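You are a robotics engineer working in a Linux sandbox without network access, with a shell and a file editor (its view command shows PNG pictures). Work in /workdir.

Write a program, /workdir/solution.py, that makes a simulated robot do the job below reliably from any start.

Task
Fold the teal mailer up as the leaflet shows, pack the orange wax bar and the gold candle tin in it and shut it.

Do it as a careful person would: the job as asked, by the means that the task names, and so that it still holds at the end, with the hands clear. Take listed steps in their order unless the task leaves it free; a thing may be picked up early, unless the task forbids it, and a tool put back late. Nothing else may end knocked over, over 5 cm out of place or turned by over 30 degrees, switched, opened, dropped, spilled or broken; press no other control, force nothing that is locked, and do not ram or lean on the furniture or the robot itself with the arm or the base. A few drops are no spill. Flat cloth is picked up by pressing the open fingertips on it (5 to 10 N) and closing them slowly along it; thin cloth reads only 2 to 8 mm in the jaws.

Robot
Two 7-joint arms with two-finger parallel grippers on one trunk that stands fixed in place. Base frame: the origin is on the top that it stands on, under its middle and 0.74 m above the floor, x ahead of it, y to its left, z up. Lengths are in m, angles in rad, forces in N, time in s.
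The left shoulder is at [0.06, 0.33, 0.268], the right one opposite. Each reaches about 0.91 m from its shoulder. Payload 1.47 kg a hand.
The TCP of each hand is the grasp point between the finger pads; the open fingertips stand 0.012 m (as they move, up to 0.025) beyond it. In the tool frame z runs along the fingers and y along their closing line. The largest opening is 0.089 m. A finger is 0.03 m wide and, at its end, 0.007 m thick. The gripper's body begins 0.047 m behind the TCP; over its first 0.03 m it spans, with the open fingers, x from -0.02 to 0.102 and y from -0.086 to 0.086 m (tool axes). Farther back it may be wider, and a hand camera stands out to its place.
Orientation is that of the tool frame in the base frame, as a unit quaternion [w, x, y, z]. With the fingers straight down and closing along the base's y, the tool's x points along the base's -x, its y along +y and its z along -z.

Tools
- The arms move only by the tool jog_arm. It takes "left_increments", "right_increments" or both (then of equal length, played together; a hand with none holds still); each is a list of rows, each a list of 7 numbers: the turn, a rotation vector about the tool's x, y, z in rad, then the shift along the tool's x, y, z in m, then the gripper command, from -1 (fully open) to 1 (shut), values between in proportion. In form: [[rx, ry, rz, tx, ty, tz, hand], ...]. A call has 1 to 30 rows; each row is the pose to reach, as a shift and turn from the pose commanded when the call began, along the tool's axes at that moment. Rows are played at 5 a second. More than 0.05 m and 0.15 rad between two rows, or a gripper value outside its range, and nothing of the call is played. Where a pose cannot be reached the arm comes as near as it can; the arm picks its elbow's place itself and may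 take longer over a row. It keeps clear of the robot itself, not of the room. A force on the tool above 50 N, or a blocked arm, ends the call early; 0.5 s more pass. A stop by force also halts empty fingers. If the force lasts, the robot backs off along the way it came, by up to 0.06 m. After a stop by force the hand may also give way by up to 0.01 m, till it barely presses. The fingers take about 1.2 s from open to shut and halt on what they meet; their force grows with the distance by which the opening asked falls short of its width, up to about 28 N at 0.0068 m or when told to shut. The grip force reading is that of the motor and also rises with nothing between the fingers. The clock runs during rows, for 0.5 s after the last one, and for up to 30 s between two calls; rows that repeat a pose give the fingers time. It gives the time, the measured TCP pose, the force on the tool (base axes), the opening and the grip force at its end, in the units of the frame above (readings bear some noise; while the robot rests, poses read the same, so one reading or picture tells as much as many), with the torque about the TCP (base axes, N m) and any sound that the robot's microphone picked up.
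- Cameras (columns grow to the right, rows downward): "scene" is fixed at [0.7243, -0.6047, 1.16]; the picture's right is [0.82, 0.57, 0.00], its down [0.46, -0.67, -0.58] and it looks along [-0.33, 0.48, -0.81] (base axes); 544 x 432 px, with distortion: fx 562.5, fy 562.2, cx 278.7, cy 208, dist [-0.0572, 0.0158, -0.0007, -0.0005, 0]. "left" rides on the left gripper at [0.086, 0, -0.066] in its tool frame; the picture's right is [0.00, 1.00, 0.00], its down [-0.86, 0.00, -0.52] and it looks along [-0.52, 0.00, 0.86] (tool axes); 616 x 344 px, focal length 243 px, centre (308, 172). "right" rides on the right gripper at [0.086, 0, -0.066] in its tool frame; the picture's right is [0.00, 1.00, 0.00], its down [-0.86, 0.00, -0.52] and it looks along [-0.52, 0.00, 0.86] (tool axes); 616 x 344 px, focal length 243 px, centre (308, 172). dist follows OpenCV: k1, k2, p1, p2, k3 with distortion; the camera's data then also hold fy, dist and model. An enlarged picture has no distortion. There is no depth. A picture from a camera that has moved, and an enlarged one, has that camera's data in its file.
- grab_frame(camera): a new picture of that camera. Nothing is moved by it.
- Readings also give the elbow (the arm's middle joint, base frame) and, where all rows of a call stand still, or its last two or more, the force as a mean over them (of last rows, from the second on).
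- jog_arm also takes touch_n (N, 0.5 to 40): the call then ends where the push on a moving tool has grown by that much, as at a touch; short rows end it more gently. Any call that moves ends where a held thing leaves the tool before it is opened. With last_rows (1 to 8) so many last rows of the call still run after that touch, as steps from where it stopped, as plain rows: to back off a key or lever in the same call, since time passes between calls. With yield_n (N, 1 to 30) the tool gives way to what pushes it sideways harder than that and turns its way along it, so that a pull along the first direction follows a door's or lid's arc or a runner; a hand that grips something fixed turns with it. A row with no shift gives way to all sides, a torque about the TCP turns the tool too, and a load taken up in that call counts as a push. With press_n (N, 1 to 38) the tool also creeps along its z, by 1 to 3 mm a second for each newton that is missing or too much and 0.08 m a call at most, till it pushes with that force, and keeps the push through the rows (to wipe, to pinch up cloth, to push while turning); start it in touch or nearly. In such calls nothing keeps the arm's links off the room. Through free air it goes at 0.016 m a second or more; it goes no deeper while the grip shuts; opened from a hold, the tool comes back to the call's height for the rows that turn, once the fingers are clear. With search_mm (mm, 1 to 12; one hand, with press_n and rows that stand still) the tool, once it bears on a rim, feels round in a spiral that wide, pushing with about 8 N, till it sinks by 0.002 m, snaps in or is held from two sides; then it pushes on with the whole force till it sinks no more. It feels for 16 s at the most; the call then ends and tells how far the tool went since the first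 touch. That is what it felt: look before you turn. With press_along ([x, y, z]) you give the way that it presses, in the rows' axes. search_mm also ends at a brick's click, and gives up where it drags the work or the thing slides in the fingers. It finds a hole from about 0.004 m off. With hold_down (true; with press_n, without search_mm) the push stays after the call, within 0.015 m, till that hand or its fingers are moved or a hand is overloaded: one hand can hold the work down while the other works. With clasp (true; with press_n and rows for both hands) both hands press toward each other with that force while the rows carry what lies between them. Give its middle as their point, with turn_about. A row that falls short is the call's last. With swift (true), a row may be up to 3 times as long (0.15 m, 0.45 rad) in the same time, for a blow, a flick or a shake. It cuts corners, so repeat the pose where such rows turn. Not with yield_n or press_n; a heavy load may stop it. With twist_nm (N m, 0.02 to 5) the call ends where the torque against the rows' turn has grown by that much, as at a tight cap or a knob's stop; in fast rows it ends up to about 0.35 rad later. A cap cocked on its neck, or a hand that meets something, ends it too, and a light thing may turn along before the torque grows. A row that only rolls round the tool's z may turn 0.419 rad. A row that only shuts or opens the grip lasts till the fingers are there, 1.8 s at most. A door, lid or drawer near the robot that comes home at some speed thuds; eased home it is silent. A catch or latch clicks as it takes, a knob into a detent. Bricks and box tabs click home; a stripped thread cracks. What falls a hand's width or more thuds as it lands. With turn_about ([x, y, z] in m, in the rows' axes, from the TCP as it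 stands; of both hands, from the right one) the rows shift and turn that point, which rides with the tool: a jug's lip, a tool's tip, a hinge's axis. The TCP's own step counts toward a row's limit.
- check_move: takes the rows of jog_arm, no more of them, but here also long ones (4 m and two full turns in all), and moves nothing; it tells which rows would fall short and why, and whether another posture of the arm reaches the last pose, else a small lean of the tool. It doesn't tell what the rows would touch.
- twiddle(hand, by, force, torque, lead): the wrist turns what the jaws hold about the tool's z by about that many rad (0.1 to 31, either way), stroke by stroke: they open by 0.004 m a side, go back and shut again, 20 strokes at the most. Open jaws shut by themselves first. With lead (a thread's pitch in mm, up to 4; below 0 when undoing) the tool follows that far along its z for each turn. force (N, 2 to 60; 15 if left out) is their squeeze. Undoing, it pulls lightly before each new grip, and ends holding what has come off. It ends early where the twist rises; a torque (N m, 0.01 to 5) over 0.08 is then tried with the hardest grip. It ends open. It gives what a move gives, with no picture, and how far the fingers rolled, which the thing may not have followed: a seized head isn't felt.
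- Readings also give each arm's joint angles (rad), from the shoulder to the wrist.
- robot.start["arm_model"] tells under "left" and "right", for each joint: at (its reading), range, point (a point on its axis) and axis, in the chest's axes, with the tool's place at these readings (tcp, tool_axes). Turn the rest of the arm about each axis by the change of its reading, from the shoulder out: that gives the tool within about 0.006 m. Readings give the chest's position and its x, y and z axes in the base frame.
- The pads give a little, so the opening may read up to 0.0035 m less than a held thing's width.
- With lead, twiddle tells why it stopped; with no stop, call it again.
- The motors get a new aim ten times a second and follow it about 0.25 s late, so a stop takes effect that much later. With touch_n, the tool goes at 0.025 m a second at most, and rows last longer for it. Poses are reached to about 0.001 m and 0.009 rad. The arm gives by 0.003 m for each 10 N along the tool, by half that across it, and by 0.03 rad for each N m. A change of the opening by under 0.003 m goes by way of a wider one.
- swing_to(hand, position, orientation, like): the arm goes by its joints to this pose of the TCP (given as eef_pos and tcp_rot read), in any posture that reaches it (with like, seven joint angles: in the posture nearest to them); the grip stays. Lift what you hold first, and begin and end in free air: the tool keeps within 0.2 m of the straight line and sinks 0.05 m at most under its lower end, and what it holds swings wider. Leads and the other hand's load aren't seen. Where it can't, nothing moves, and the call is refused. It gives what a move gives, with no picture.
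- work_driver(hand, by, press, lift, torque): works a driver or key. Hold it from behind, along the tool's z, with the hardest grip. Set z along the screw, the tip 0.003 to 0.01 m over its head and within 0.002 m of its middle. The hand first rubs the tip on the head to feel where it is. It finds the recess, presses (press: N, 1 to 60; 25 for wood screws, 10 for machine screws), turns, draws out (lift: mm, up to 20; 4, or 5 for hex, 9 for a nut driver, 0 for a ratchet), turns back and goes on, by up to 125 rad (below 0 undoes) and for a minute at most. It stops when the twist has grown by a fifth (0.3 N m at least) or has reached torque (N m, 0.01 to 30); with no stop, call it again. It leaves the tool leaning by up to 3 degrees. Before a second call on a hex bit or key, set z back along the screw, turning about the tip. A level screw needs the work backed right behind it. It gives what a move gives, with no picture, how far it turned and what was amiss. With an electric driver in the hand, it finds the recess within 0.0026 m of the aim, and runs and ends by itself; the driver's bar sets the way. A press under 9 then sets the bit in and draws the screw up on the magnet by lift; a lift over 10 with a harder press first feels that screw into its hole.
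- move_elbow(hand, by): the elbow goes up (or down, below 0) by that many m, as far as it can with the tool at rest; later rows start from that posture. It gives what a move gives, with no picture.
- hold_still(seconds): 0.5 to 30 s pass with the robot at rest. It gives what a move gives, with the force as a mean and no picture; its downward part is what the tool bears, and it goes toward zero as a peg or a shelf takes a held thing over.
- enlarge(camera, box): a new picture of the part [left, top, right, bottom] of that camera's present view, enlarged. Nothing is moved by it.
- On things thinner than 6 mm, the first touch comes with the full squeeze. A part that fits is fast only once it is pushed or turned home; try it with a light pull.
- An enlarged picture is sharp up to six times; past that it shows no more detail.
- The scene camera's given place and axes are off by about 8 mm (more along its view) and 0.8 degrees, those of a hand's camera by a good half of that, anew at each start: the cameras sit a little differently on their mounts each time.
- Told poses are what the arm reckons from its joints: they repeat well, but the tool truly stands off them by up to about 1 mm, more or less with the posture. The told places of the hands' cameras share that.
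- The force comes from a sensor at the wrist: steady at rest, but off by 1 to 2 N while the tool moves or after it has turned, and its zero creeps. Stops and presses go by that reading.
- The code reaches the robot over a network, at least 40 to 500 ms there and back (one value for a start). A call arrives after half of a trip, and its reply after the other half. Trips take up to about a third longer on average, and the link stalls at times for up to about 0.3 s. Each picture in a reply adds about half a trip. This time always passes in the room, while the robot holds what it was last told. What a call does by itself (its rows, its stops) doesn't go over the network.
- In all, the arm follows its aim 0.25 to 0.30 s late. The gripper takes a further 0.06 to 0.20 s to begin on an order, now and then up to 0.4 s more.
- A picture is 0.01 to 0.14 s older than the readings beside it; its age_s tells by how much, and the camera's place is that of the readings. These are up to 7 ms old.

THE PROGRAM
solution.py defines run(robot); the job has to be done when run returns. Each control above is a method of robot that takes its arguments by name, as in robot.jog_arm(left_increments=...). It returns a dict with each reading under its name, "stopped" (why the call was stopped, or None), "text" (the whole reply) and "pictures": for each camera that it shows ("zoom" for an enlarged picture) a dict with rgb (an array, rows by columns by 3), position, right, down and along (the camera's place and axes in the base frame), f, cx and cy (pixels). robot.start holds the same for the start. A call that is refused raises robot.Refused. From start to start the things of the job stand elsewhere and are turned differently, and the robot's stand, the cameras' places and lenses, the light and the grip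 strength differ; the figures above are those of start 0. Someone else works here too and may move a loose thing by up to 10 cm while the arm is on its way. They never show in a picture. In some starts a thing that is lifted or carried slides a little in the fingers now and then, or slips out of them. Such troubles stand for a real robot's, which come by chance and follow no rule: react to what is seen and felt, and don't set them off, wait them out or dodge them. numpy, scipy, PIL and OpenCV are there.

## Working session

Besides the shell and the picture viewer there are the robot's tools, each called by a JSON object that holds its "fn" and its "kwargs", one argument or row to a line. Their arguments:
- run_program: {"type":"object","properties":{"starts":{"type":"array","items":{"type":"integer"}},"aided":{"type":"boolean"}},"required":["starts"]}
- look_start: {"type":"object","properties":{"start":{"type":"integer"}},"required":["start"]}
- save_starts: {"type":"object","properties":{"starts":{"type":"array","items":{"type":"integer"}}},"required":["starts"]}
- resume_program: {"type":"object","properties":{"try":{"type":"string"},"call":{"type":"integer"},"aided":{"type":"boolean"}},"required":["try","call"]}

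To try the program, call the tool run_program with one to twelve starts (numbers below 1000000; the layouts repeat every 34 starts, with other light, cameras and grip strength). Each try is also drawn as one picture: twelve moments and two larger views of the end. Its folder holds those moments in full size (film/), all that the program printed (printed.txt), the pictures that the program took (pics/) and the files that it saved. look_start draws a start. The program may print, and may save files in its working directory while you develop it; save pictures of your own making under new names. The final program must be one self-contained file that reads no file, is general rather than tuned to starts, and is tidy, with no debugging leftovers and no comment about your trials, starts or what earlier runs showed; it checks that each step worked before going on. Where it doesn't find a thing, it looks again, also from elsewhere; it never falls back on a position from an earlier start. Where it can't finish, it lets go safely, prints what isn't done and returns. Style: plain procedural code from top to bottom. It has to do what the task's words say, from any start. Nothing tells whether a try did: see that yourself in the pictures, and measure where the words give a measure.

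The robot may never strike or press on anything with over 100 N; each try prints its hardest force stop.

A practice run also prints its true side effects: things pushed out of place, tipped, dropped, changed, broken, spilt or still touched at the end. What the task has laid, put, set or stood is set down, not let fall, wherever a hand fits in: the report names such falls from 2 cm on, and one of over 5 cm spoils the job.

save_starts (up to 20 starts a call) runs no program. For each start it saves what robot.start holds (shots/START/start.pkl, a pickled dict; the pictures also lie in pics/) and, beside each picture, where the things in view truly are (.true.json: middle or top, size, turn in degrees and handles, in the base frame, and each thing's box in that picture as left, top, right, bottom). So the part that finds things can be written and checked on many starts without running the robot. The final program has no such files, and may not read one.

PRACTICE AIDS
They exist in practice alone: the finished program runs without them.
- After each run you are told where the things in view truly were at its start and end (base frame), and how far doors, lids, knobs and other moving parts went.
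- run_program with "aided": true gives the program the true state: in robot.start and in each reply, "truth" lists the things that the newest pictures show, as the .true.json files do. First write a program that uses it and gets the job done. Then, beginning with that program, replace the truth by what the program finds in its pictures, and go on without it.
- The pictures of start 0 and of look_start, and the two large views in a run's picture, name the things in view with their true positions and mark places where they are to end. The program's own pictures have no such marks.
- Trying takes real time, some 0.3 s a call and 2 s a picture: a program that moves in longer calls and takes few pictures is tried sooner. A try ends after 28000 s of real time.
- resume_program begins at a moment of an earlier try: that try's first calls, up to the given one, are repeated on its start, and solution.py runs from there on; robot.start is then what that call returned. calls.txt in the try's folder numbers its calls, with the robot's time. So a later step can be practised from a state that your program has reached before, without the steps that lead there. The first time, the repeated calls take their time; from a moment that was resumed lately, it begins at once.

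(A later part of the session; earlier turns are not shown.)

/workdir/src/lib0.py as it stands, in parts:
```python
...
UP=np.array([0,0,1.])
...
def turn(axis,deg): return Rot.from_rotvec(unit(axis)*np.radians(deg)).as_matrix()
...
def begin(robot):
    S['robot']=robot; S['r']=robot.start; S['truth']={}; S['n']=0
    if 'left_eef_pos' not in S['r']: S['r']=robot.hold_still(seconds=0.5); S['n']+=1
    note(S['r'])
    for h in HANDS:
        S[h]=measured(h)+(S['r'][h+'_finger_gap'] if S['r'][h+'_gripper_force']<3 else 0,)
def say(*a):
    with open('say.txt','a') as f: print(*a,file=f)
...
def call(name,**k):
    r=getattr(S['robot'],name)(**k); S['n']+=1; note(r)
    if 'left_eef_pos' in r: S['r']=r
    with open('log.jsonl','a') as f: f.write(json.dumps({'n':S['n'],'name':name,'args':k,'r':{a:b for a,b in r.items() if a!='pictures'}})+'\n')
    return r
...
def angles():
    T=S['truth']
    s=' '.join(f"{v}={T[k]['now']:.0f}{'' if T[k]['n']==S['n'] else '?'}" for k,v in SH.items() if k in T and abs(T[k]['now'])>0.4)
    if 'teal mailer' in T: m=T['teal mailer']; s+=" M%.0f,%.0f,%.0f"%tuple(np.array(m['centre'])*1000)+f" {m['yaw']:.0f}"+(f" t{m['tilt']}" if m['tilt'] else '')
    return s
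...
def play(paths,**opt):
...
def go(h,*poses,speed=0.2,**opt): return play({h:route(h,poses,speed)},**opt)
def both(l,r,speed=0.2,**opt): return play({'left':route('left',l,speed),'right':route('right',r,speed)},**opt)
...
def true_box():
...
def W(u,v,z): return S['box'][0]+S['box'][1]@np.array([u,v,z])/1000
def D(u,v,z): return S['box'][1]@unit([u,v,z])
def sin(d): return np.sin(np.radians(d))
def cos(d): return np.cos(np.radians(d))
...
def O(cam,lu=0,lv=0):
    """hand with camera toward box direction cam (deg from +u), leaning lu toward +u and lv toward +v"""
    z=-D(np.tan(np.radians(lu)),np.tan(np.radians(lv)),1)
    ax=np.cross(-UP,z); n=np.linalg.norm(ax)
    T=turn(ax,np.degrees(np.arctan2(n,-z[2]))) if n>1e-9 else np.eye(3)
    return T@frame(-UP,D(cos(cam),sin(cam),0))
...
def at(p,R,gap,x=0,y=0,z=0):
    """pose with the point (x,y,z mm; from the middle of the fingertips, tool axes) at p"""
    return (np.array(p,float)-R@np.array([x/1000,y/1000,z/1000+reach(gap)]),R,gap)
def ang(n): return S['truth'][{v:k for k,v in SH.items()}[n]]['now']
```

```bash
cd /workdir; tools/s; cat runs/012*/calls.txt
```

```text
/workdir/runs/013_start5
00:49:01
outer
1 26.5  r e(0.2 -0.1 0.2) Fl(3.5 4.1 18.2) Fr(3.1 -0.7 -0.4) |  M248,-40,2 86  
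2 29.0  r e(0.4 -1.9 1.2) Fl(3.8 4.5 19.1) Fr(1.7 -4.9 -0.4) | F=1 M248,-40,2 86  
3 30.9  r e(-0.1 -1.2 0.8) Fl(3.6 4.8 19.3) Fr(0.8 -7.4 -0.3) |  M247,-40,2 86  
3.819202501234609
4 31.8  r e(-0.4 -2.3 0.8) Fl(3.4 4.9 19.4) Fr(-0.5 -9.0 -0.7) | F=2 M247,-40,2 86  
5 32.7  r e(-0.8 -1.6 0.0) Fl(3.4 5.0 19.4) Fr(-0.4 -9.2 -1.5) | F=4 M247,-40,2 86  
6 33.6  r e(-1.2 -1.1 0.2) Fl(3.2 5.2 19.2) Fr(-0.6 -9.3 -1.5) | F=7 M246,-40,2 85  
7 34.5  r e(-0.9 -0.9 -0.7) Fl(2.9 5.1 19.2) Fr(-1.0 -8.5 -2.2) | F=9 M246,-40,2 85  
8 35.6  r e(0.1 2.6 -0.7) Fl(2.9 5.2 19.1) Fr(2.8 -0.8 -0.7) |  M246,-40,2 85  
9 36.5  r e(0.8 2.9 -0.6) Fl(3.0 4.8 19.2) Fr(2.9 -0.6 -0.1) |  M246,-40,2 85  
outerlean
10 38.5  r e(0.0 2.3 -0.4) Fl(2.7 5.0 19.0) Fr(3.1 -0.7 -0.3) |  M246,-40,2 85  
11 40.8  r e(-0.3 -2.4 0.3) Fl(2.6 5.2 18.6) Fr(0.4 -9.0 -0.4) |  M246,-41,2 85  
12 42.7  r e(-0.4 -2.7 0.3) Fl(2.8 5.1 18.9) Fr(0.9 -6.0 0.6) |  M246,-41,2 85  
2.307406425187994
13 43.6  r e(-0.9 -1.5 0.3) Fl(2.7 5.2 18.7) Fr(0.3 -8.9 -0.4) | F=2 M246,-41,2 85  
14 44.5  r e(-0.9 -1.1 0.1) Fl(2.6 5.0 18.5) Fr(-0.5 -9.2 -1.3) | F=4 M246,-41,2 85  
15 45.4  r e(-1.5 -0.7 -0.9) Fl(2.7 5.0 18.6) Fr(-0.2 -9.1 -1.7) | F=6 M245,-41,2 85  
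16 46.3  r e(-1.1 -0.6 -0.7) Fl(2.6 5.3 18.7) Fr(-0.4 -8.9 -1.7) | F=9 M245,-41,2 85  
17 47.5  r e(0.9 3.5 -0.6) Fl(2.6 5.4 18.8) Fr(3.2 -0.8 -0.6) |  M245,-41,2 85  
18 48.4  r e(0.3 3.0 -0.7) Fl(2.5 5.3 18.9) Fr(3.2 -0.7 -0.8) |  M245,-41,2 85  
pad
19 50.3  r e(0.6 3.0 -0.7) Fl(2.3 5.2 18.4) Fr(2.6 -0.6 -0.7) |  M245,-41,2 85  
20 52.6  r e(0.5 -2.0 0.5) Fl(2.3 5.1 18.4) Fr(-0.3 -10.3 -0.1) |  M245,-41,2 84  
21 54.5  r e(0.1 -2.2 -0.0) Fl(2.4 5.3 18.5) Fr(-0.0 -4.3 1.1) |  M245,-41,2 84  
2.80045623101772
22 55.4  r e(-0.2 -1.9 0.1) Fl(2.2 5.3 18.7) Fr(0.0 -9.4 -1.0) | F=2 M244,-41,2 84  
23 56.3  r e(-0.8 -1.2 -0.5) Fl(2.3 5.2 18.7) Fr(-0.7 -9.1 -0.9) | F=4 M244,-41,2 84  
24 57.2  r e(-0.9 -1.1 -0.7) Fl(2.1 5.4 18.8) Fr(-0.4 -9.3 -1.7) | F=6 M244,-41,2 84  
25 58.1  r e(-1.2 -1.1 -1.0) Fl(1.6 4.9 17.2) Fr(-1.3 -9.1 -2.1) | F=9 M243,-42,2 84  
26 59.2  r e(-0.8 -0.6 -1.0) Fl(2.0 5.1 17.4) Fr(-0.1 -7.5 -2.2) | F=12 M243,-42,2 84  
27 60.2  r e(0.7 3.2 -0.9) Fl(1.9 5.1 17.5) Fr(2.4 -0.4 -0.8) |  M243,-42,2 84  
corner
28 63.1  r e(1.4 2.8 -1.0) Fl(1.8 5.1 17.4) Fr(3.9 -0.6 -0.7) |  M243,-42,2 84  
29 65.4  r e(1.4 -1.7 0.3) Fl(1.7 5.1 17.4) Fr(2.7 -7.2 1.5) |  M243,-42,2 84  
30 67.3  r e(1.3 -1.6 0.3) Fl(1.5 5.0 17.3) Fr(2.7 -6.0 2.1) |  M243,-42,2 84  
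3.380308457000396
31 68.2  r e(-1.2 -0.1 -0.6) Fl(1.4 5.1 17.6) Fr(2.6 -7.3 -0.4) | F=1 M242,-42,2 83  
32 69.1  r e(-1.0 0.0 -1.5) Fl(1.5 5.5 19.1) Fr(0.9 -7.0 -1.1) | F=3 M241,-42,2 83  
33 70.0  r e(-1.8 0.4 -1.5) Fl(1.6 5.2 19.3) Fr(1.5 -7.3 -2.1) | F=6 M241,-42,2 83  
34 70.9  r e(-1.6 0.2 -1.5) Fl(1.5 5.5 19.4) Fr(1.5 -6.8 -2.0) | F=8 M241,-42,2 82  
35 72.0  r e(-0.2 2.8 -1.7) Fl(1.9 5.4 19.2) Fr(3.9 -1.2 -0.7) |  M241,-43,2 82  
36 73.0  r e(-0.2 3.1 -1.9) Fl(1.9 5.4 19.2) Fr(4.0 -0.8 -1.0) |  M241,-43,2 82  
1 1.6 s jog_arm
2 6.1 s swing_to
3 9.6 s swing_to
4 11.3 s jog_arm
5 14.1 s jog_arm
6 15.3 s jog_arm
7 18.6 s jog_arm
8 20.6 s jog_arm
9 24.6 s jog_arm
10 26.7 s jog_arm
11 28.9 s jog_arm
12 32.4 s jog_arm
```

```bash
cd /workdir; cat > src/e8.py <<'E'
def run(robot):
    begin(robot); true_box()
    R=O(-180); gap=0; x=0; y=7; z0=-0.4
    def edge(a,r=62.5): return at(W(-45,-56.5-r*cos(a)+1.5*sin(a),z0+1.5+r*sin(a)-1.5*cos(a)),R,gap,x,y)
    for top in (30,50):
        go('right',at(W(-45,-130,20),R,gap,x,y),*[at(W(-45,-130,20),R,gap,x,y)]*4); true_box()
        go('right',at(W(-45,-124,z0+0.5),R,gap,x,y),edge(0,59),speed=0.02)
        play({'right':[edge(a,59) for a in [2]+list(range(5,top+1,5))]})
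        go('right',edge(top,75),speed=0.05)
        if ang('F')>9: break
    else: return
    Q=O(-180,0,-20)
    def push(a,r=48): return at(W(-45,-56.5-r*cos(a)-1.5*sin(a),max(5.5,1.5+r*sin(a)-1.5*cos(a))),Q,0,0,7)
    go('right',at(W(-45,-135,20),Q,0,0,7),at(W(-45,-130,5.5),Q,0,0,7))
    go('right',push(8,52),push(15,48),push(30),speed=0.03)
    a0=30
    for top in (45,60,90,105,120,135,150):
        go('right',*[push(a) for a in range(a0,top+1,5)],speed=0.1)
        a0=max(10,top-60)
        go('right',*[push(a) for a in range(top,a0-1,-10)],speed=0.1)
    call('hold_still',seconds=20); say(angles())
E
cat src/lib0.py src/e8.py > solution.py
```

```text
(no output)
```

{"fn": "resume_program", "kwargs": {
  "try": "012_start5",
  "call": 9,
  "aided": true
}}

```text
start 5: the program ran to its end; ended at 41 s after 8 calls; force stops 0; side effects: post box is still touched; picture: runs/014_start5/film.png
truly, at the start (base frame, m): teal mailer middle [0.247, -0.039, 0.002], turned 86.0 degrees; orange wax bar middle [0.118, 0.197, 0.009], turned -126.0 degrees; teal mailer inside top [0.243, -0.039, 0.003], turned 86.0 degrees; gold candle tin middle [0.239, 0.288, 0.01], turned 115.0 degrees; teal mailer front wall middle [0.335, -0.045, 0.002], turned to 0.0 degrees (shut 90.0, open 0.0); teal mailer left front ear middle [0.326, -0.165, 0.002], turned to -0.0 degrees (shut 90.0, open 0.0); teal mailer right front ear middle [0.342, 0.075, 0.002], turned to -0.0 degrees (shut 90.0, open 0.0); teal mailer left outer wall middle [0.239, -0.169, 0.002], turned to 0.0 degrees (shut 90.0, open 0.0); teal mailer left wall top middle [0.236, -0.204, 0.002], turned to 0.0 degrees (shut 90.0, open 0.0); teal mailer right outer wall middle [0.256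, 0.09, 0.002], turned to -0.0 degrees (shut 90.0, open 0.0); teal mailer left inner wall middle [0.234, -0.238, 0.002], turned to 0.0 degrees (shut 90.0, open 0.0); teal mailer right wall top middle [0.258, 0.125, 0.002], turned to 0.0 degrees (shut 90.0, open 0.0); teal mailer back wall middle [0.159, -0.034, 0.002], turned to -0.0 degrees (shut 90.0, open 0.0); teal mailer right inner wall middle [0.26, 0.159, 0.002], turned to 0.0 degrees (shut 90.0, open 0.0); teal mailer left back ear middle [0.153, -0.153, 0.002], turned to 0.0 degrees (shut 90.0, open 0.0); teal mailer right back ear middle [0.169, 0.086, 0.002], turned to 0.0 degrees (shut 90.0, open 0.0)
truly, at the end (base frame, m): teal mailer middle [0.247, -0.041, 0.002], turned 86.0 degrees; orange wax bar middle [0.118, 0.197, 0.009], turned -126.0 degrees; teal mailer inside top [0.243, -0.04, 0.003], turned 86.0 degrees; gold candle tin middle [0.239, 0.288, 0.01], turned 115.0 degrees; teal mailer right outer wall middle [0.257, 0.089, 0.002], turned to 0.0 degrees (shut 90.0, open 0.0); teal mailer front wall middle [0.334, -0.047, 0.002], turned to 0.0 degrees (shut 90.0, open 0.0); teal mailer right back ear middle [0.17, 0.086, 0.002], turned to 0.0 degrees (shut 90.0, open 0.0); teal mailer right wall top middle [0.26, 0.124, 0.002], turned to 0.4 degrees (shut 90.0, open 0.0); teal mailer back wall middle [0.159, -0.034, 0.002], turned to 0.0 degrees (shut 90.0, open 0.0); teal mailer right front ear middle [0.342, 0.072, 0.002], turned to 0.0 degrees (shut 90.0, open 0.0); teal mailer left front ear middle [0.324, -0.167, 0.002], turned to 0.0 degrees (shut 90.0, open 0.0); teal mailer right inner wall middle [0.262, 0.158, 0.002], turned to -0.0 degrees (shut 90.0, open 0.0); teal mailer left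 outer wall middle [0.237, -0.17, 0.002], turned to 0.0 degrees (shut 90.0, open 0.0); teal mailer right lid wing middle [0.081, 0.083, 0.002], turned to 0.0 degrees (shut 90.0, open 0.0); teal mailer lid middle [0.073, -0.027, 0.002], turned to -0.0 degrees (shut 90.0, open 0.0); teal mailer left wall top middle [0.234, -0.205, 0.002], turned to -0.0 degrees (shut 90.0, open 0.0)
truly, parts that move: teal mailer front wall turns from 90 (shut) to 0 (open) degrees: 0 at the start, 0 to 0.4 on the way, 0 at the end; teal mailer left front ear turns from 90 (shut) to 0 (open) degrees: -0 at the start, -0 to -0 on the way, 0 at the end; teal mailer right front ear turns from 90 (shut) to 0 (open) degrees: -0 at the start, -0 to -0 on the way, 0 at the end; teal mailer left outer wall turns from 90 (shut) to 0 (open) degrees: 0 at the start, 0 to 0 on the way, 0 at the end; teal mailer left wall top turns from 90 (shut) to 0 (open) degrees: 0 at the start, 0 to 0 on the way, -0 at the end; teal mailer right outer wall turns from 90 (shut) to 0 (open) degrees: -0 at the start, -0 to -0 on the way, 0 at the end; teal mailer left inner wall turns from 90 (shut) to 0 (open) degrees: 0 at the start, 0 to 0 on the way, 0 at the end; teal mailer right wall top turns from 90 (shut) to 0 (open) degrees: 0 at the start, 0 to 0.4 on the way, 0.4 at the end
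```

```bash
cd /workdir; tools/s
```

```text
/workdir/runs/014_start5
00:50:46
1 26.5  r e(0.6 -0.1 0.3) Fl(3.5 4.2 18.3) Fr(3.0 -0.6 -0.5) |  M248,-40,2 86  
2 29.5  r e(-0.0 -2.5 1.0) Fl(3.7 4.5 19.2) Fr(1.6 -6.2 -0.1) |  M247,-40,2 86  
3 31.6  r e(0.3 -0.2 -0.1) Fl(3.2 4.9 19.0) Fr(2.8 -0.7 -0.6) |  M247,-40,2 86  
4 32.7  r e(-0.3 0.3 0.7) Fl(3.1 5.1 19.0) Fr(2.9 -1.1 -0.6) |  M247,-40,2 86  
5 34.5  r e(0.4 0.4 0.1) Fl(3.0 4.7 18.7) Fr(2.7 -0.8 -0.4) |  M247,-40,2 86  
6 37.0  r e(0.5 -2.8 0.9) Fl(3.0 4.7 19.1) Fr(2.4 -5.3 -0.1) |  M247,-40,2 86  
7 39.9  r e(0.3 0.3 -0.1) Fl(2.5 3.6 18.4) Fr(2.8 -0.7 -0.9) |  M247,-41,2 86  
8 41.0  r e(0.5 -0.2 0.4) Fl(2.4 3.8 18.4) Fr(2.8 -0.9 -0.7) |  M247,-41,2 86  
```

```bash
cd /workdir; cat > src/e8.py <<'E'
def run(robot):
    begin(robot); true_box()
    U,V=D(1,0,0),D(0,1,0)
    def Rr(yaw,roll,lean): return turn(U,lean)@turn(UP,yaw)@turn(V,roll)@O(-180)
    def E(a,r,u=-45): return W(u,-56.5-r*cos(a)-1.5*sin(a),1.5+r*sin(a)-1.5*cos(a))
    # corner A: tool x=-15 (toward +u); corner B: tool x=+15
    A=lambda p,R: at(p,R,0,-15,7)
    R=Rr(7,0,0)
    go('right',A(W(-30,-130,20),R),*[A(W(-30,-130,20),R)]*4); true_box()
    go('right',A(W(-30,-124,0.2),R),A(E(-0.4,58.5,-30),R),speed=0.02)
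    play({'right':[A(E(a,58.5,-30),Rr(7,-a*1.8,0)) for a in (1.5,3,4.5,6)]})
    play({'right':[at(E(6,58.5,-45),Rr(0,-10.8,0),0,0,7,-2.8),at(E(6,58.5,-60),Rr(-7,-10.8,0),0,15,7,-5.6)]})
    def B(a,r,lean,s=5.6,k=1): return at(E(a,r,-60),Rr(-7*k,-10.8*k,lean),0,15,7,-s)
    for a,l in ((9,8),(11,16),(13,24),(16,32),(20,35)): go('right',B(a,59,l))
    if ang('F')<15: return
    def push(a):
        if a<55: return B(a,62.5,35,min(14,5.6+(a-20)*.5),max(0,1-(a-20)/20))
        return at(E(a,48.5,-60),Rr(0,0,35),0,15,7)
    a0=20
    for top in (30,45,60,90,105,120,135,150):
        go('right',*[push(a) for a in range(a0,top+1,5)],speed=0.1)
        a0=max(20,top-60)
        go('right',*[push(a) for a in range(top,a0-1,-10)],speed=0.1)
    call('hold_still',seconds=20); say(angles())
E
cat src/lib0.py src/e8.py > solution.py
```

```text
(no output)
```

{"fn": "resume_program", "kwargs": {
  "try": "012_start5",
  "call": 9,
  "aided": true
}}

```text
start 5: the program ran to its end; ended at 37 s after 9 calls; force stops 0; side effects: post box is still touched; picture: runs/015_start5/film.png
truly, at the start (base frame, m): teal mailer middle [0.247, -0.039, 0.002], turned 86.0 degrees; orange wax bar middle [0.118, 0.197, 0.009], turned -126.0 degrees; teal mailer inside top [0.243, -0.039, 0.003], turned 86.0 degrees; gold candle tin middle [0.239, 0.288, 0.01], turned 115.0 degrees; teal mailer front wall middle [0.335, -0.045, 0.002], turned to 0.0 degrees (shut 90.0, open 0.0); teal mailer left front ear middle [0.326, -0.165, 0.002], turned to -0.0 degrees (shut 90.0, open 0.0); teal mailer right front ear middle [0.342, 0.075, 0.002], turned to -0.0 degrees (shut 90.0, open 0.0); teal mailer left outer wall middle [0.239, -0.169, 0.002], turned to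 0.0 degrees (shut 90.0, open 0.0); teal mailer left wall top middle [0.236, -0.204, 0.002], turned to 0.0 degrees (shut 90.0, open 0.0); teal mailer right outer wall middle [0.256, 0.09, 0.002], turned to -0.0 degrees (shut 90.0, open 0.0); teal mailer left inner wall middle [0.234, -0.238, 0.002], turned to 0.0 degrees (shut 90.0, open 0.0); teal mailer right wall top middle [0.258, 0.125, 0.002], turned to 0.0 degrees (shut 90.0, open 0.0); teal mailer back wall middle [0.159, -0.034, 0.002], turned to -0.0 degrees (shut 90.0, open 0.0); teal mailer right inner wall middle [0.26, 0.159, 0.002], turned to 0.0 degrees (shut 90.0, open 0.0); teal mailer left back ear middle [0.153, -0.153, 0.002], turned to 0.0 degrees (shut 90.0, open 0.0); teal mailer right back ear middle [0.169, 0.086, 0.002], turned to 0.0 degrees (shut 90.0, open 0.0)
truly, at the end (base frame, m): teal mailer middle [0.247, -0.04, 0.002], turned 86.0 degrees; orange wax bar middle [0.118, 0.197, 0.009], turned -126.0 degrees; teal mailer inside top [0.243, -0.04, 0.003], turned 86.0 degrees; gold candle tin middle [0.239, 0.288, 0.01], turned 115.0 degrees; teal mailer right outer wall middle [0.257, 0.089, 0.002], turned to 0.0 degrees (shut 90.0, open 0.0); teal mailer front wall middle [0.334, -0.047, 0.002], turned to 0.3 degrees (shut 90.0, open 0.0); teal mailer left front ear middle [0.324, -0.167, 0.002], turned to 0.0 degrees (shut 90.0, open 0.0); teal mailer right back ear middle [0.17, 0.086, 0.002], turned to 0.0 degrees (shut 90.0, open 0.0); teal mailer right wall top middle [0.259, 0.124, 0.002], turned to 0.4 degrees (shut 90.0, open 0.0); teal mailer back wall middle [0.159, -0.034, 0.002], turned to 0.0 degrees (shut 90.0, open 0.0); teal mailer right front ear middle [0.342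, 0.073, 0.002], turned to 0.0 degrees (shut 90.0, open 0.0); teal mailer right inner wall middle [0.262, 0.158, 0.002], turned to -0.0 degrees (shut 90.0, open 0.0); teal mailer left outer wall middle [0.237, -0.17, 0.002], turned to -0.0 degrees (shut 90.0, open 0.0); teal mailer right lid wing middle [0.081, 0.083, 0.002], turned to 0.0 degrees (shut 90.0, open 0.0); teal mailer left wall top middle [0.234, -0.205, 0.002], turned to -0.0 degrees (shut 90.0, open 0.0); teal mailer lid middle [0.073, -0.027, 0.002], turned to -0.0 degrees (shut 90.0, open 0.0)
truly, parts that move: teal mailer front wall turns from 90 (shut) to 0 (open) degrees: 0 at the start, 0 to 0.9 on the way, 0.3 at the end; teal mailer left front ear turns from 90 (shut) to 0 (open) degrees: -0 at the start, -0 to -0 on the way, 0 at the end; teal mailer right front ear turns from 90 (shut) to 0 (open) degrees: -0 at the start, -0 to -0 on the way, 0 at the end; teal mailer left outer wall turns from 90 (shut) to 0 (open) degrees: 0 at the start, 0 to 0 on the way, -0 at the end; teal mailer left wall top turns from 90 (shut) to 0 (open) degrees: 0 at the start, 0 to 0 on the way, -0 at the end; teal mailer right outer wall turns from 90 (shut) to 0 (open) degrees: -0 at the start, -0 to -0 on the way, 0 at the end; teal mailer left inner wall turns from 90 (shut) to 0 (open) degrees: 0 at the start, 0 to 0 on the way, 0 at the end; teal mailer right wall top turns from 90 (shut) to 0 (open) degrees: 0 at the start, 0 to 0.4 on the way, 0.4 at the end
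```

```bash
cd /workdir; tools/s
```

```text
/workdir/runs/015_start5
00:52:22
1 26.5  r e(0.9 -0.0 0.2) Fl(3.5 4.1 18.3) Fr(3.2 -0.7 -0.5) |  M248,-40,2 86  
2 29.2  r e(0.1 -2.8 1.0) Fl(4.2 4.5 19.6) Fr(2.4 -5.7 -0.2) |  M248,-40,2 86  
3 30.7  r e(-0.2 0.0 0.1) Fl(3.4 4.6 19.1) Fr(2.4 -1.3 0.3) |  M247,-40,2 86  
4 32.0  r e(0.3 -1.9 1.3) Fl(3.4 5.0 18.9) Fr(0.9 -4.8 -0.7) | F=1 M247,-40,2 86  
5 33.1  r e(0.3 1.0 0.5) Fl(3.4 5.0 19.1) Fr(2.1 -0.7 -0.3) |  M247,-40,2 86  
6 34.2  r e(0.8 -0.0 0.7) Fl(3.3 4.8 18.9) Fr(1.4 -0.5 -0.4) |  M247,-40,2 86  
7 35.3  r e(0.7 0.3 0.3) Fl(3.1 4.5 18.8) Fr(1.6 -0.8 -0.4) |  M247,-40,2 86  
8 36.4  r e(-0.3 -0.6 0.5) Fl(3.1 4.7 18.9) Fr(1.3 -0.3 -0.5) |  M247,-40,2 86  
9 37.3  r e(0.2 -0.1 0.8) Fl(3.0 4.5 19.0) Fr(1.1 -0.8 -0.4) |  M247,-40,2 86  
```

```bash
cd /workdir; cat > src/e8.py <<'E'
def run(robot):
    begin(robot); true_box()
    U,V=D(1,0,0),D(0,1,0)
    def Rr(lean): return turn(U,lean)@O(-180)
    def E(a,r,u=-45): return W(u,-56.5-r*cos(a)-1.5*sin(a),1.5+r*sin(a)-1.5*cos(a))
    A=lambda p,R: at(p,R,0.089,0,-44.5)
    R=Rr(2.5)
    go('right',A(W(-45,-130,20),R),*[A(W(-45,-130,20),R)]*4); true_box()
    go('right',A(W(-45,-124,0.4),R),A(E(-0.4,58),R),speed=0.02)
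    for k in range(0,42,6):
        play({'right':[A(E(k+a,58),R) for a in (1.5,3,4.5,6)]})
        if ang('F')<k-3: break
    go('right',A(E(k,75),R),speed=0.03)
    if ang('F')<8: return
    Q=O(-180,0,-20)
    def push(a,r=48): return at(W(-45,-56.5-r*cos(a)-1.5*sin(a),max(5.5,1.5+r*sin(a)-1.5*cos(a))),Q,0,0,7)
    go('right',A(W(-45,-150,60),R),*[at(W(-45,-135,60),Q,0,0,7)]*5,at(W(-45,-130,5.5),Q,0,0,7))
    go('right',push(8,52),push(15,48),push(30),speed=0.03)
    a0=30
    for top in (45,60,90,105,120,135,150):
        go('right',*[push(a) for a in range(a0,top+1,5)],speed=0.1)
        a0=max(20,top-60)
        go('right',*[push(a) for a in range(top,a0-1,-10)],speed=0.1)
    call('hold_still',seconds=20); say(angles())
E
cat src/lib0.py src/e8.py > solution.py
```

```text
(no output)
```

{"fn": "resume_program", "kwargs": {
  "try": "012_start5",
  "call": 9,
  "aided": true
}}

```text
start 5: the program ran to its end; ended at 36 s after 6 calls; force stops 0; side effects: post box is still touched; picture: runs/016_start5/film.png
truly, at the start (base frame, m): teal mailer middle [0.247, -0.039, 0.002], turned 86.0 degrees; orange wax bar middle [0.118, 0.197, 0.009], turned -126.0 degrees; teal mailer inside top [0.243, -0.039, 0.003], turned 86.0 degrees; gold candle tin middle [0.239, 0.288, 0.01], turned 115.0 degrees; teal mailer front wall middle [0.335, -0.045, 0.002], turned to 0.0 degrees (shut 90.0, open 0.0); teal mailer left front ear middle [0.326, -0.165, 0.002], turned to -0.0 degrees (shut 90.0, open 0.0); teal mailer right front ear middle [0.342, 0.075, 0.002], turned to -0.0 degrees (shut 90.0, open 0.0); teal mailer left outer wall middle [0.239, -0.169, 0.002], turned to 0.0 degrees (shut 90.0, open 0.0); teal mailer left wall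 top middle [0.236, -0.204, 0.002], turned to 0.0 degrees (shut 90.0, open 0.0); teal mailer right outer wall middle [0.256, 0.09, 0.002], turned to -0.0 degrees (shut 90.0, open 0.0); teal mailer left inner wall middle [0.234, -0.238, 0.002], turned to 0.0 degrees (shut 90.0, open 0.0); teal mailer right wall top middle [0.258, 0.125, 0.002], turned to 0.0 degrees (shut 90.0, open 0.0); teal mailer back wall middle [0.159, -0.034, 0.002], turned to -0.0 degrees (shut 90.0, open 0.0); teal mailer right inner wall middle [0.26, 0.159, 0.002], turned to 0.0 degrees (shut 90.0, open 0.0); teal mailer left back ear middle [0.153, -0.153, 0.002], turned to 0.0 degrees (shut 90.0, open 0.0); teal mailer right back ear middle [0.169, 0.086, 0.002], turned to 0.0 degrees (shut 90.0, open 0.0)
truly, at the end (base frame, m): teal mailer middle [0.246, -0.041, 0.002], turned 85.0 degrees; orange wax bar middle [0.118, 0.197, 0.009], turned -126.0 degrees; teal mailer inside top [0.242, -0.04, 0.003], turned 85.0 degrees; gold candle tin middle [0.239, 0.288, 0.01], turned 115.0 degrees; teal mailer front wall middle [0.334, -0.048, 0.002], turned to 0.0 degrees (shut 90.0, open 0.0); teal mailer right outer wall middle [0.257, 0.089, 0.002], turned to 0.0 degrees (shut 90.0, open 0.0); teal mailer left front ear middle [0.323, -0.167, 0.002], turned to 0.0 degrees (shut 90.0, open 0.0); teal mailer right back ear middle [0.17, 0.086, 0.002], turned to 0.0 degrees (shut 90.0, open 0.0); teal mailer right wall top middle [0.26, 0.124, 0.002], turned to 0.4 degrees (shut 90.0, open 0.0); teal mailer back wall middle [0.158, -0.033, 0.002], turned to 0.0 degrees (shut 90.0, open 0.0); teal mailer right front ear middle [0.342, 0.072, 0.002], turned to 0.0 degrees (shut 90.0, open 0.0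); teal mailer left outer wall middle [0.236, -0.17, 0.002], turned to -0.0 degrees (shut 90.0, open 0.0); teal mailer right inner wall middle [0.262, 0.158, 0.002], turned to -0.0 degrees (shut 90.0, open 0.0); teal mailer right lid wing middle [0.081, 0.084, 0.002], turned to 0.0 degrees (shut 90.0, open 0.0); teal mailer lid middle [0.072, -0.026, 0.002], turned to -0.0 degrees (shut 90.0, open 0.0); teal mailer left back ear middle [0.15, -0.153, 0.002], turned to 0.0 degrees (shut 90.0, open 0.0)
truly, parts that move: teal mailer front wall turns from 90 (shut) to 0 (open) degrees: 0 at the start, 0 to 10.4 on the way, 0 at the end; teal mailer left front ear turns from 90 (shut) to 0 (open) degrees: -0 at the start, -0 to -0 on the way, 0 at the end; teal mailer right front ear turns from 90 (shut) to 0 (open) degrees: -0 at the start, -0 to -0 on the way, 0 at the end; teal mailer left outer wall turns from 90 (shut) to 0 (open) degrees: 0 at the start, 0 to 0 on the way, -0 at the end; teal mailer left wall top turns from 90 (shut) to 0 (open) degrees: 0 at the start, 0 to 0 on the way, -0 at the end; teal mailer right outer wall turns from 90 (shut) to 0 (open) degrees: -0 at the start, -0 to -0 on the way, 0 at the end; teal mailer left inner wall turns from 90 (shut) to 0 (open) degrees: 0 at the start, 0 to 0 on the way, -0 at the end; teal mailer right wall top turns from 90 (shut) to 0 (open) degrees: 0 at the start, 0 to 0.4 on the way, 0.4 at the end
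```

```bash
cd /workdir; tools/s
```

```text
/workdir/runs/016_start5
00:53:39
1 26.3  r e(0.6 0.6 -0.1) Fl(5.3 3.5 20.4) Fr(2.9 -0.8 -0.3) |  M248,-40,2 86  
2 28.8  r e(-0.2 -3.8 1.2) Fl(4.7 3.4 19.9) Fr(0.6 -8.2 -0.8) | F=1 M247,-40,2 86  
3 30.3  r e(-1.0 -2.7 0.1) Fl(4.7 3.7 19.8) Fr(-0.2 -8.1 -1.5) | F=5 M246,-40,2 85  
4 31.8  r e(-1.1 -2.5 -0.2) Fl(4.5 3.8 20.0) Fr(-0.5 -7.7 -2.4) | F=10 M246,-40,2 85  
5 33.3  r e(0.4 0.1 -0.2) Fl(4.1 3.9 20.0) Fr(2.7 -0.7 -0.5) |  M246,-41,2 85  
6 35.7  r e(0.4 0.2 0.8) Fl(2.9 5.1 19.1) Fr(2.8 -0.7 -0.6) |  M246,-41,2 85  
```

```bash
cd /workdir; cat > src/e9.py <<'E'
def run(robot):
    begin(robot); true_box()
    U,V=D(1,0,0),D(0,1,0)
    go('left',at(W(80,10,20),O(0,12),0.07,15),*[at(W(130,0,15),O(-90,0,-10),0,15)]*3)
    go('right',at(W(-130,0,15),O(-90,0,-10),0,15))
    R=O(-90,0,-10)
    both([at(W(130,0,0.5),R,0,15)],[at(W(-130,0,0.5),R,0,15)],speed=0.02)
    for v in (-20,-50,-85): both([at(W(130,v,0.5),R,0,15)],[at(W(-130,v,0.5),R,0,15)],speed=0.04)
    both([at(W(130,v,15),R,0,15)],[at(W(-130,v,15),R,0,15)],speed=0.04); true_box()
    go('left',at(W(80,25,12),O(0,12),0.05,15))
    go('left',at(W(80,25,-4),O(0,12),0.05,15),speed=0.03); true_box()
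    def Rr(lean): return turn(U,lean)@O(-180)
    def E(a,r,u=-45): return W(u,-56.5-r*cos(a)-1.5*sin(a),1.5+r*sin(a)-1.5*cos(a))
    def push(a):
        if a<45: return at(E(a,62.5),Rr(45),0,0,7,-12)
        return at(E(a,50.5),Rr(45),0,0,7)
    go('right',at(W(-45,-140,30),Rr(45),0,0,7),at(W(-45,-125,-8),Rr(45),0,0,7))
    a0=0
    for top in (15,30,45,60,90,105,120,135,150):
        go('right',*[push(a) for a in range(a0,top+1,5)],speed=0.1)
        a0=max(0,top-80)
        go('right',*[push(a) for a in range(top,a0-1,-10)],push(a0),speed=0.1)
    call('hold_still',seconds=20); say(angles())
E
cat src/lib0.py src/e9.py > solution.py
```

```text
(no output)
```

{"fn": "resume_program", "kwargs": {
  "try": "012_start5",
  "call": 9,
  "aided": true
}}

```text
start 5: the program ran to its end; ended at 124 s after 30 calls; force stops 0; side effects: post box is still touched; picture: runs/017_start5/film.png
truly, at the start (base frame, m): teal mailer middle [0.247, -0.039, 0.002], turned 86.0 degrees; orange wax bar middle [0.118, 0.197, 0.009], turned -126.0 degrees; teal mailer inside top [0.243, -0.039, 0.003], turned 86.0 degrees; gold candle tin middle [0.239, 0.288, 0.01], turned 115.0 degrees; teal mailer front wall middle [0.335, -0.045, 0.002], turned to 0.0 degrees (shut 90.0, open 0.0); teal mailer left front ear middle [0.326, -0.165, 0.002], turned to -0.0 degrees (shut 90.0, open 0.0); teal mailer right front ear middle [0.342, 0.075, 0.002], turned to -0.0 degrees (shut 90.0, open 0.0); teal mailer left outer wall middle [0.239, -0.169, 0.002], turned to 0.0 degrees (shut 90.0, open 0.0); teal mailer left wall top middle [0.236, -0.204, 0.002], turned to 0.0 degrees (shut 90.0, open 0.0); teal mailer right outer wall middle [0.256, 0.09,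 0.002], turned to -0.0 degrees (shut 90.0, open 0.0); teal mailer left inner wall middle [0.234, -0.238, 0.002], turned to 0.0 degrees (shut 90.0, open 0.0); teal mailer right wall top middle [0.258, 0.125, 0.002], turned to 0.0 degrees (shut 90.0, open 0.0); teal mailer back wall middle [0.159, -0.034, 0.002], turned to -0.0 degrees (shut 90.0, open 0.0); teal mailer right inner wall middle [0.26, 0.159, 0.002], turned to 0.0 degrees (shut 90.0, open 0.0); teal mailer left back ear middle [0.153, -0.153, 0.002], turned to 0.0 degrees (shut 90.0, open 0.0); teal mailer right back ear middle [0.169, 0.086, 0.002], turned to 0.0 degrees (shut 90.0, open 0.0)
truly, at the end (base frame, m): teal mailer middle [0.301, -0.047, 0.002], turned 84.0 degrees; orange wax bar middle [0.118, 0.197, 0.009], turned -126.0 degrees; teal mailer inside top [0.297, -0.047, 0.003], turned 84.0 degrees; gold candle tin middle [0.239, 0.288, 0.01], turned 115.0 degrees; teal mailer right outer wall middle [0.315, 0.082, 0.002], turned to 0.6 degrees (shut 90.0, open 0.0); teal mailer front wall middle [0.388, -0.057, 0.002], turned to 0.0 degrees (shut 90.0, open 0.0); teal mailer right back ear middle [0.228, 0.082, 0.002], turned to 1.3 degrees (shut 90.0, open 0.0); teal mailer back wall middle [0.213, -0.037, 0.002], turned to 0.0 degrees (shut 90.0, open 0.0); teal mailer right wall top middle [0.319, 0.117, 0.002], turned to 0.6 degrees (shut 90.0, open 0.0); teal mailer left front ear middle [0.373, -0.176, 0.002], turned to 0.3 degrees (shut 90.0, open 0.0); teal mailer right front ear middle [0.4, 0.062, 0.002], turned to 0.1 degrees (shut 90.0, open 0.0); teal mailer right inner wall middle [0.323, 0.151, 0.003], turned to -0.0 degrees (shut 90.0, open 0.0); teal mailer left outer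 wall middle [0.286, -0.176, 0.002], turned to -0.0 degrees (shut 90.0, open 0.0); teal mailer right lid wing middle [0.139, 0.082, 0.002], turned to 1.3 degrees (shut 90.0, open 0.0); teal mailer lid middle [0.127, -0.027, 0.002], turned to -0.0 degrees (shut 90.0, open 0.0); teal mailer left wall top middle [0.282, -0.211, 0.002], turned to 0.7 degrees (shut 90.0, open 0.0)
truly, parts that move: teal mailer front wall turns from 90 (shut) to 0 (open) degrees: 0 at the start, -0.1 to 15.6 on the way, 0 at the end; teal mailer left front ear turns from 90 (shut) to 0 (open) degrees: -0 at the start, -0 to 0.3 on the way, 0.3 at the end; teal mailer right front ear turns from 90 (shut) to 0 (open) degrees: -0 at the start, -0 to 0.1 on the way, 0.1 at the end; teal mailer left outer wall turns from 90 (shut) to 0 (open) degrees: 0 at the start, 0 to 0 on the way, -0 at the end; teal mailer left wall top turns from 90 (shut) to 0 (open) degrees: 0 at the start, 0 to 0.9 on the way, 0.7 at the end; teal mailer right outer wall turns from 90 (shut) to 0 (open) degrees: -0 at the start, -0 to 2.1 on the way, 0.6 at the end; teal mailer left inner wall turns from 90 (shut) to 0 (open) degrees: 0 at the start, 0 to 0 on the way, 0 at the end; teal mailer right wall top turns from 90 (shut) to 0 (open) degrees: 0 at the start, 0 to 0.6 on the way, 0.6 at the end
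```

```bash
cd /workdir; tools/s
```

```text
/workdir/runs/017_start5
00:57:32
1 25.8  l e(-59.9 2.1 -8.8) r(-33.0 26.9 1547.3) g34.3 Fl(0.3 1.0 -1.0) Fr(2.6 -0.9 -0.9) |  M248,-40,2 86 stopped in row 3 (left hand): the held thing left the tool 
2 29.5  l e(-0.2 -0.6 0.1) Fl(0.0 1.0 -0.7) Fr(2.6 -1.1 -0.7) |  M248,-40,2 86  
3 32.9  r e(-0.3 0.1 -0.4) Fl(0.0 1.0 -0.6) Fr(3.6 -1.5 -0.9) |  M248,-40,2 86  
4 34.4  l e(-0.2 -0.6 2.1) r e(-0.4 -0.5 2.2) Fl(1.1 2.3 4.8) Fr(1.8 1.2 6.9) |  M248,-40,2 86  
5 35.7  l e(-0.1 0.0 2.3) r e(0.3 -0.2 2.2) Fl(1.0 3.5 5.3) Fr(2.8 3.4 9.4) | lt=1 rt=0 M259,-40,2 86  
6 37.2  l e(0.4 -0.7 2.2) r e(0.4 -0.1 2.1) Fl(0.1 2.9 5.0) Fr(2.3 3.5 9.9) | lt=1 rt=0 M280,-42,2 87  
7 38.9  l e(-0.3 -1.1 2.4) r e(0.3 -0.8 2.1) Fl(-0.5 3.2 5.4) Fr(4.1 3.5 9.3) | lt=1 rt=1 M306,-44,2 87  
8 40.0  l e(0.1 -0.6 0.7) r e(-0.3 -0.9 0.1) Fl(-0.1 0.9 -1.0) Fr(3.7 -1.2 -0.9) | lt=1 rt=1 M307,-44,2 87  
9 43.4  l e(0.4 0.3 0.7) Fl(-0.4 0.9 -1.2) Fr(3.9 -1.0 -0.9) | lt=1 rt=1 M307,-44,2 87  
10 45.2  l e(-0.2 -1.0 6.5) g50.8 Fl(3.9 3.9 15.5) Fr(3.7 -0.8 -1.0) | lt=1 rt=1 M307,-44,2 87  
11 48.9  r e(0.3 -0.1 0.4) Fl(3.7 3.6 15.7) Fr(1.0 -0.7 -0.4) | lt=1 rt=1 M307,-44,2 87  
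12 50.4  r e(-2.0 -3.9 0.4) Fl(2.4 4.4 14.7) Fr(-1.4 -6.9 -2.5) | F=7 lt=1 rt=1 M303,-45,2 86  
13 51.7  r e(0.9 -1.1 3.5) Fl(2.1 4.3 14.7) Fr(1.5 -3.0 4.3) | lt=1 rt=1 M303,-45,2 85  
14 53.9  r e(-1.5 -2.6 -0.1) Fl(1.0 3.7 16.0) Fr(-1.1 -4.9 -4.2) | F=16 B=2 rbe=2 lt=1 ro=2 rt=1 rw=2 M301,-46,6 84 t2  
15 55.6  r e(0.6 -1.0 2.1) Fl(0.0 3.6 13.4) Fr(1.3 -1.8 3.1) | rbe=1 lt=1 ro=1 rt=1 rw=1 M302,-46,2 85  
16 58.3  r e(-0.3 -0.2 0.2) Fl(0.1 3.3 13.0) Fr(1.1 -0.9 -0.8) | F=2 rbe=1 lt=1 ro=1 rt=1 rw=1 M300,-47,2 84  
17 60.2  r e(0.4 -0.8 0.2) Fl(-0.2 3.4 13.3) Fr(0.7 -0.6 -0.7) | rbe=1 lt=1 ro=1 rt=1 rw=1 M300,-47,2 84  
18 63.5  r e(0.3 0.2 0.1) Fl(-0.2 3.4 13.2) Fr(1.2 -0.8 -0.8) | F=2 rbe=1 lt=1 ro=1 rt=1 rw=1 M300,-47,2 84  
19 65.8  r e(0.6 0.1 -0.4) Fl(-0.2 3.3 12.9) Fr(1.1 -1.2 -0.3) | rbe=1 lt=1 ro=1 rt=1 rw=1 M300,-47,2 84  
20 70.3  r e(0.2 -0.1 0.2) Fl(-0.4 3.2 13.2) Fr(1.1 -1.0 -0.4) | F=2 rbe=1 lt=1 ro=1 rt=1 rw=1 M300,-47,2 84  
21 73.1  r e(0.7 0.5 1.9) Fl(0.0 3.2 13.1) Fr(0.5 1.8 5.1) | rbe=1 lt=1 ro=1 rt=1 rw=1 M300,-47,2 84  
22 77.8  r e(0.3 -0.3 0.3) Fl(-0.2 2.9 13.1) Fr(1.1 -0.9 -0.5) | rbe=1 lt=1 ro=1 rt=1 rw=1 M300,-47,2 84  
23 80.5  r e(0.5 0.2 -0.5) Fl(-0.3 3.1 13.2) Fr(0.9 -1.0 -0.6) | rbe=1 lt=1 ro=1 rt=1 rw=1 M300,-47,2 84  
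24 85.2  r e(0.7 -0.2 -0.2) Fl(-0.0 2.8 12.9) Fr(1.2 -0.6 -0.9) | rbe=1 lt=1 ro=1 rt=1 rw=1 M300,-47,2 84  
25 87.9  r e(0.3 -0.1 0.2) Fl(-0.1 2.9 13.1) Fr(0.9 -0.6 -0.7) | rbe=1 lt=1 ro=1 rt=1 rw=1 M300,-47,2 84  
26 92.6  r e(0.4 -0.2 0.0) Fl(-0.1 2.8 12.9) Fr(0.9 -1.0 -0.9) | rbe=1 lt=1 ro=1 rt=1 rw=1 M300,-47,2 84  
27 95.4  r e(0.7 0.0 0.3) Fl(0.3 2.9 13.1) Fr(0.8 -0.8 -0.7) | rbe=1 lt=1 ro=1 rt=1 rw=1 M300,-47,2 84  
28 100.1  r e(0.5 0.1 0.0) Fl(0.3 2.7 13.0) Fr(1.0 -0.6 -0.8) | rbe=1 lt=1 ro=1 rt=1 rw=1 M300,-47,2 84  
29 102.8  r e(0.3 0.1 0.6) Fl(-0.1 2.7 12.8) Fr(1.1 -0.6 -0.6) | rbe=1 lt=1 ro=1 rt=1 rw=1 M301,-47,2 84  
rbe=1 lt=1 ro=1 rt=1 rw=1 M301,-47,2 84
```

```bash
cd /workdir; cat > src/e9.py <<'E'
def run(robot):
    begin(robot); true_box()
    R=O(-90,0,-10)
    both([at(W(90,0,10),R,0,15),at(W(90,0,0.5),R,0,15)],[at(W(-90,0,10),R,0,15),at(W(-90,0,0.5),R,0,15)],speed=0.04)
    v=-45
    both([at(W(90,v,0.5),R,0,15),at(W(90,v,15),R,0,15)],[at(W(-90,v,0.5),R,0,15),at(W(-90,v,15),R,0,15)],speed=0.1); true_box()
    U,V=D(1,0,0),D(0,1,0)
    go('left',at(W(118,-25,12),O(0,12),0.0,15))
    go('left',at(W(130,-30,-4),O(0,12),0.0,15),speed=0.03); true_box()
    def Rr(lean): return turn(U,lean)@O(-180)
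    def E(a,r,u=0): return W(u+35,-56.5-r*cos(a)-1.5*sin(a),1.5+r*sin(a)-1.5*cos(a))
    def push(a):
        if a<45: return at(E(a,62.5),Rr(45),0,0,7,-14)
        return at(E(a,48.5),Rr(45),0,0,7)
    go('right',at(W(-60,-150,30),Rr(45),0,0,7),at(W(35,-130,-14),Rr(45),0,0,7))
    a0=0
    for top in (15,30,45,60,90,105,120,135,150):
        go('right',*[push(a) for a in range(a0,top+1,5)],speed=0.1)
        if ang('F')<top-30: break
        a0=max(0,top-80)
        go('right',*[push(a) for a in range(top,a0-1,-10)],push(a0),speed=0.1)
    call('hold_still',seconds=10); say(angles())
E
cat src/lib0.py src/e9.py > solution.py
```

```text
(no output)
```

{"fn": "resume_program", "kwargs": {
  "try": "017_start5",
  "call": 17,
  "aided": true
}}

```text
start 5: the program ran to its end; ended at 108 s after 21 calls; force stops 0; side effects: post box front is still touched; post box right side is still touched; post box right front ear is still touched; picture: runs/018_start5/film.png
truly, at the start (base frame, m): teal mailer middle [0.247, -0.039, 0.002], turned 86.0 degrees; orange wax bar middle [0.118, 0.197, 0.009], turned -126.0 degrees; teal mailer inside top [0.243, -0.039, 0.003], turned 86.0 degrees; gold candle tin middle [0.239, 0.288, 0.01], turned 115.0 degrees; teal mailer front wall middle [0.335, -0.045, 0.002], turned to 0.0 degrees (shut 90.0, open 0.0); teal mailer left front ear middle [0.326, -0.165, 0.002], turned to -0.0 degrees (shut 90.0, open 0.0); teal mailer right front ear middle [0.342, 0.075, 0.002], turned to -0.0 degrees (shut 90.0, open 0.0); teal mailer left outer wall middle [0.239, -0.169, 0.002], turned to 0.0 degrees (shut 90.0, open 0.0); teal mailer left wall top middle [0.236, -0.204, 0.002], turned to 0.0 degrees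 (shut 90.0, open 0.0); teal mailer right outer wall middle [0.256, 0.09, 0.002], turned to -0.0 degrees (shut 90.0, open 0.0); teal mailer left inner wall middle [0.234, -0.238, 0.002], turned to 0.0 degrees (shut 90.0, open 0.0); teal mailer right wall top middle [0.258, 0.125, 0.002], turned to 0.0 degrees (shut 90.0, open 0.0); teal mailer back wall middle [0.159, -0.034, 0.002], turned to -0.0 degrees (shut 90.0, open 0.0); teal mailer right inner wall middle [0.26, 0.159, 0.002], turned to 0.0 degrees (shut 90.0, open 0.0); teal mailer left back ear middle [0.153, -0.153, 0.002], turned to 0.0 degrees (shut 90.0, open 0.0); teal mailer right back ear middle [0.169, 0.086, 0.002], turned to 0.0 degrees (shut 90.0, open 0.0)
truly, at the end (base frame, m): teal mailer middle [0.3, -0.026, 0.002], turned 71.0 degrees; orange wax bar middle [0.118, 0.197, 0.009], turned -126.0 degrees; teal mailer inside top [0.297, -0.025, 0.003], turned 71.0 degrees; gold candle tin middle [0.239, 0.288, 0.01], turned 115.0 degrees; teal mailer right front ear middle [0.397, 0.065, 0.033], turned to -25.0 degrees (shut 90.0, open 0.0); teal mailer right outer wall middle [0.342, 0.097, 0.002], turned to -0.0 degrees (shut 90.0, open 0.0); teal mailer front wall middle [0.349, -0.043, 0.032], turned to 98.8 degrees (shut 90.0, open 0.0); teal mailer right inner wall middle [0.365, 0.162, 0.002], turned to -0.0 degrees (shut 90.0, open 0.0); teal mailer right back ear middle [0.257, 0.115, 0.002], turned to 1.3 degrees (shut 90.0, open 0.0); teal mailer left front ear middle [0.311, -0.157, 0.031], turned to 0.1 degrees (shut 90.0, open 0.0); teal mailer back wall middle [0.217, 0.002, 0.002], turned to -0.0 degrees (shut 90.0, open 0.0); teal mailer left outer wall middle [0.259, -0.149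, 0.002], turned to 0.0 degrees (shut 90.0, open 0.0); teal mailer right lid wing middle [0.171, 0.134, 0.002], turned to 1.2 degrees (shut 90.0, open 0.0); teal mailer left wall top middle [0.247, -0.182, 0.002], turned to 0.7 degrees (shut 90.0, open 0.0); teal mailer left back ear middle [0.18, -0.112, 0.002], turned to 0.0 degrees (shut 90.0, open 0.0); teal mailer lid middle [0.135, 0.03, 0.002], turned to -0.0 degrees (shut 90.0, open 0.0)
truly, parts that move: teal mailer front wall turns from 90 (shut) to 0 (open) degrees: 0 at the start, 0 to 98.8 on the way, 98.8 at the end; teal mailer left front ear turns from 90 (shut) to 0 (open) degrees: -0 at the start, -0 to 0.1 on the way, 0.1 at the end; teal mailer right front ear turns from 90 (shut) to 0 (open) degrees: -0 at the start, -25 to 3.1 on the way, -25 at the end; teal mailer left outer wall turns from 90 (shut) to 0 (open) degrees: 0 at the start, 0 to 0 on the way, 0 at the end; teal mailer left wall top turns from 90 (shut) to 0 (open) degrees: 0 at the start, 0 to 0.9 on the way, 0.7 at the end; teal mailer right outer wall turns from 90 (shut) to 0 (open) degrees: -0 at the start, -0 to 4.3 on the way, -0 at the end; teal mailer left inner wall turns from 90 (shut) to 0 (open) degrees: 0 at the start, 0 to 0 on the way, 0 at the end; teal mailer right wall top turns from 90 (shut) to 0 (open) degrees: 0 at the start, 0 to 0.6 on the way, 0.6 at the end
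```

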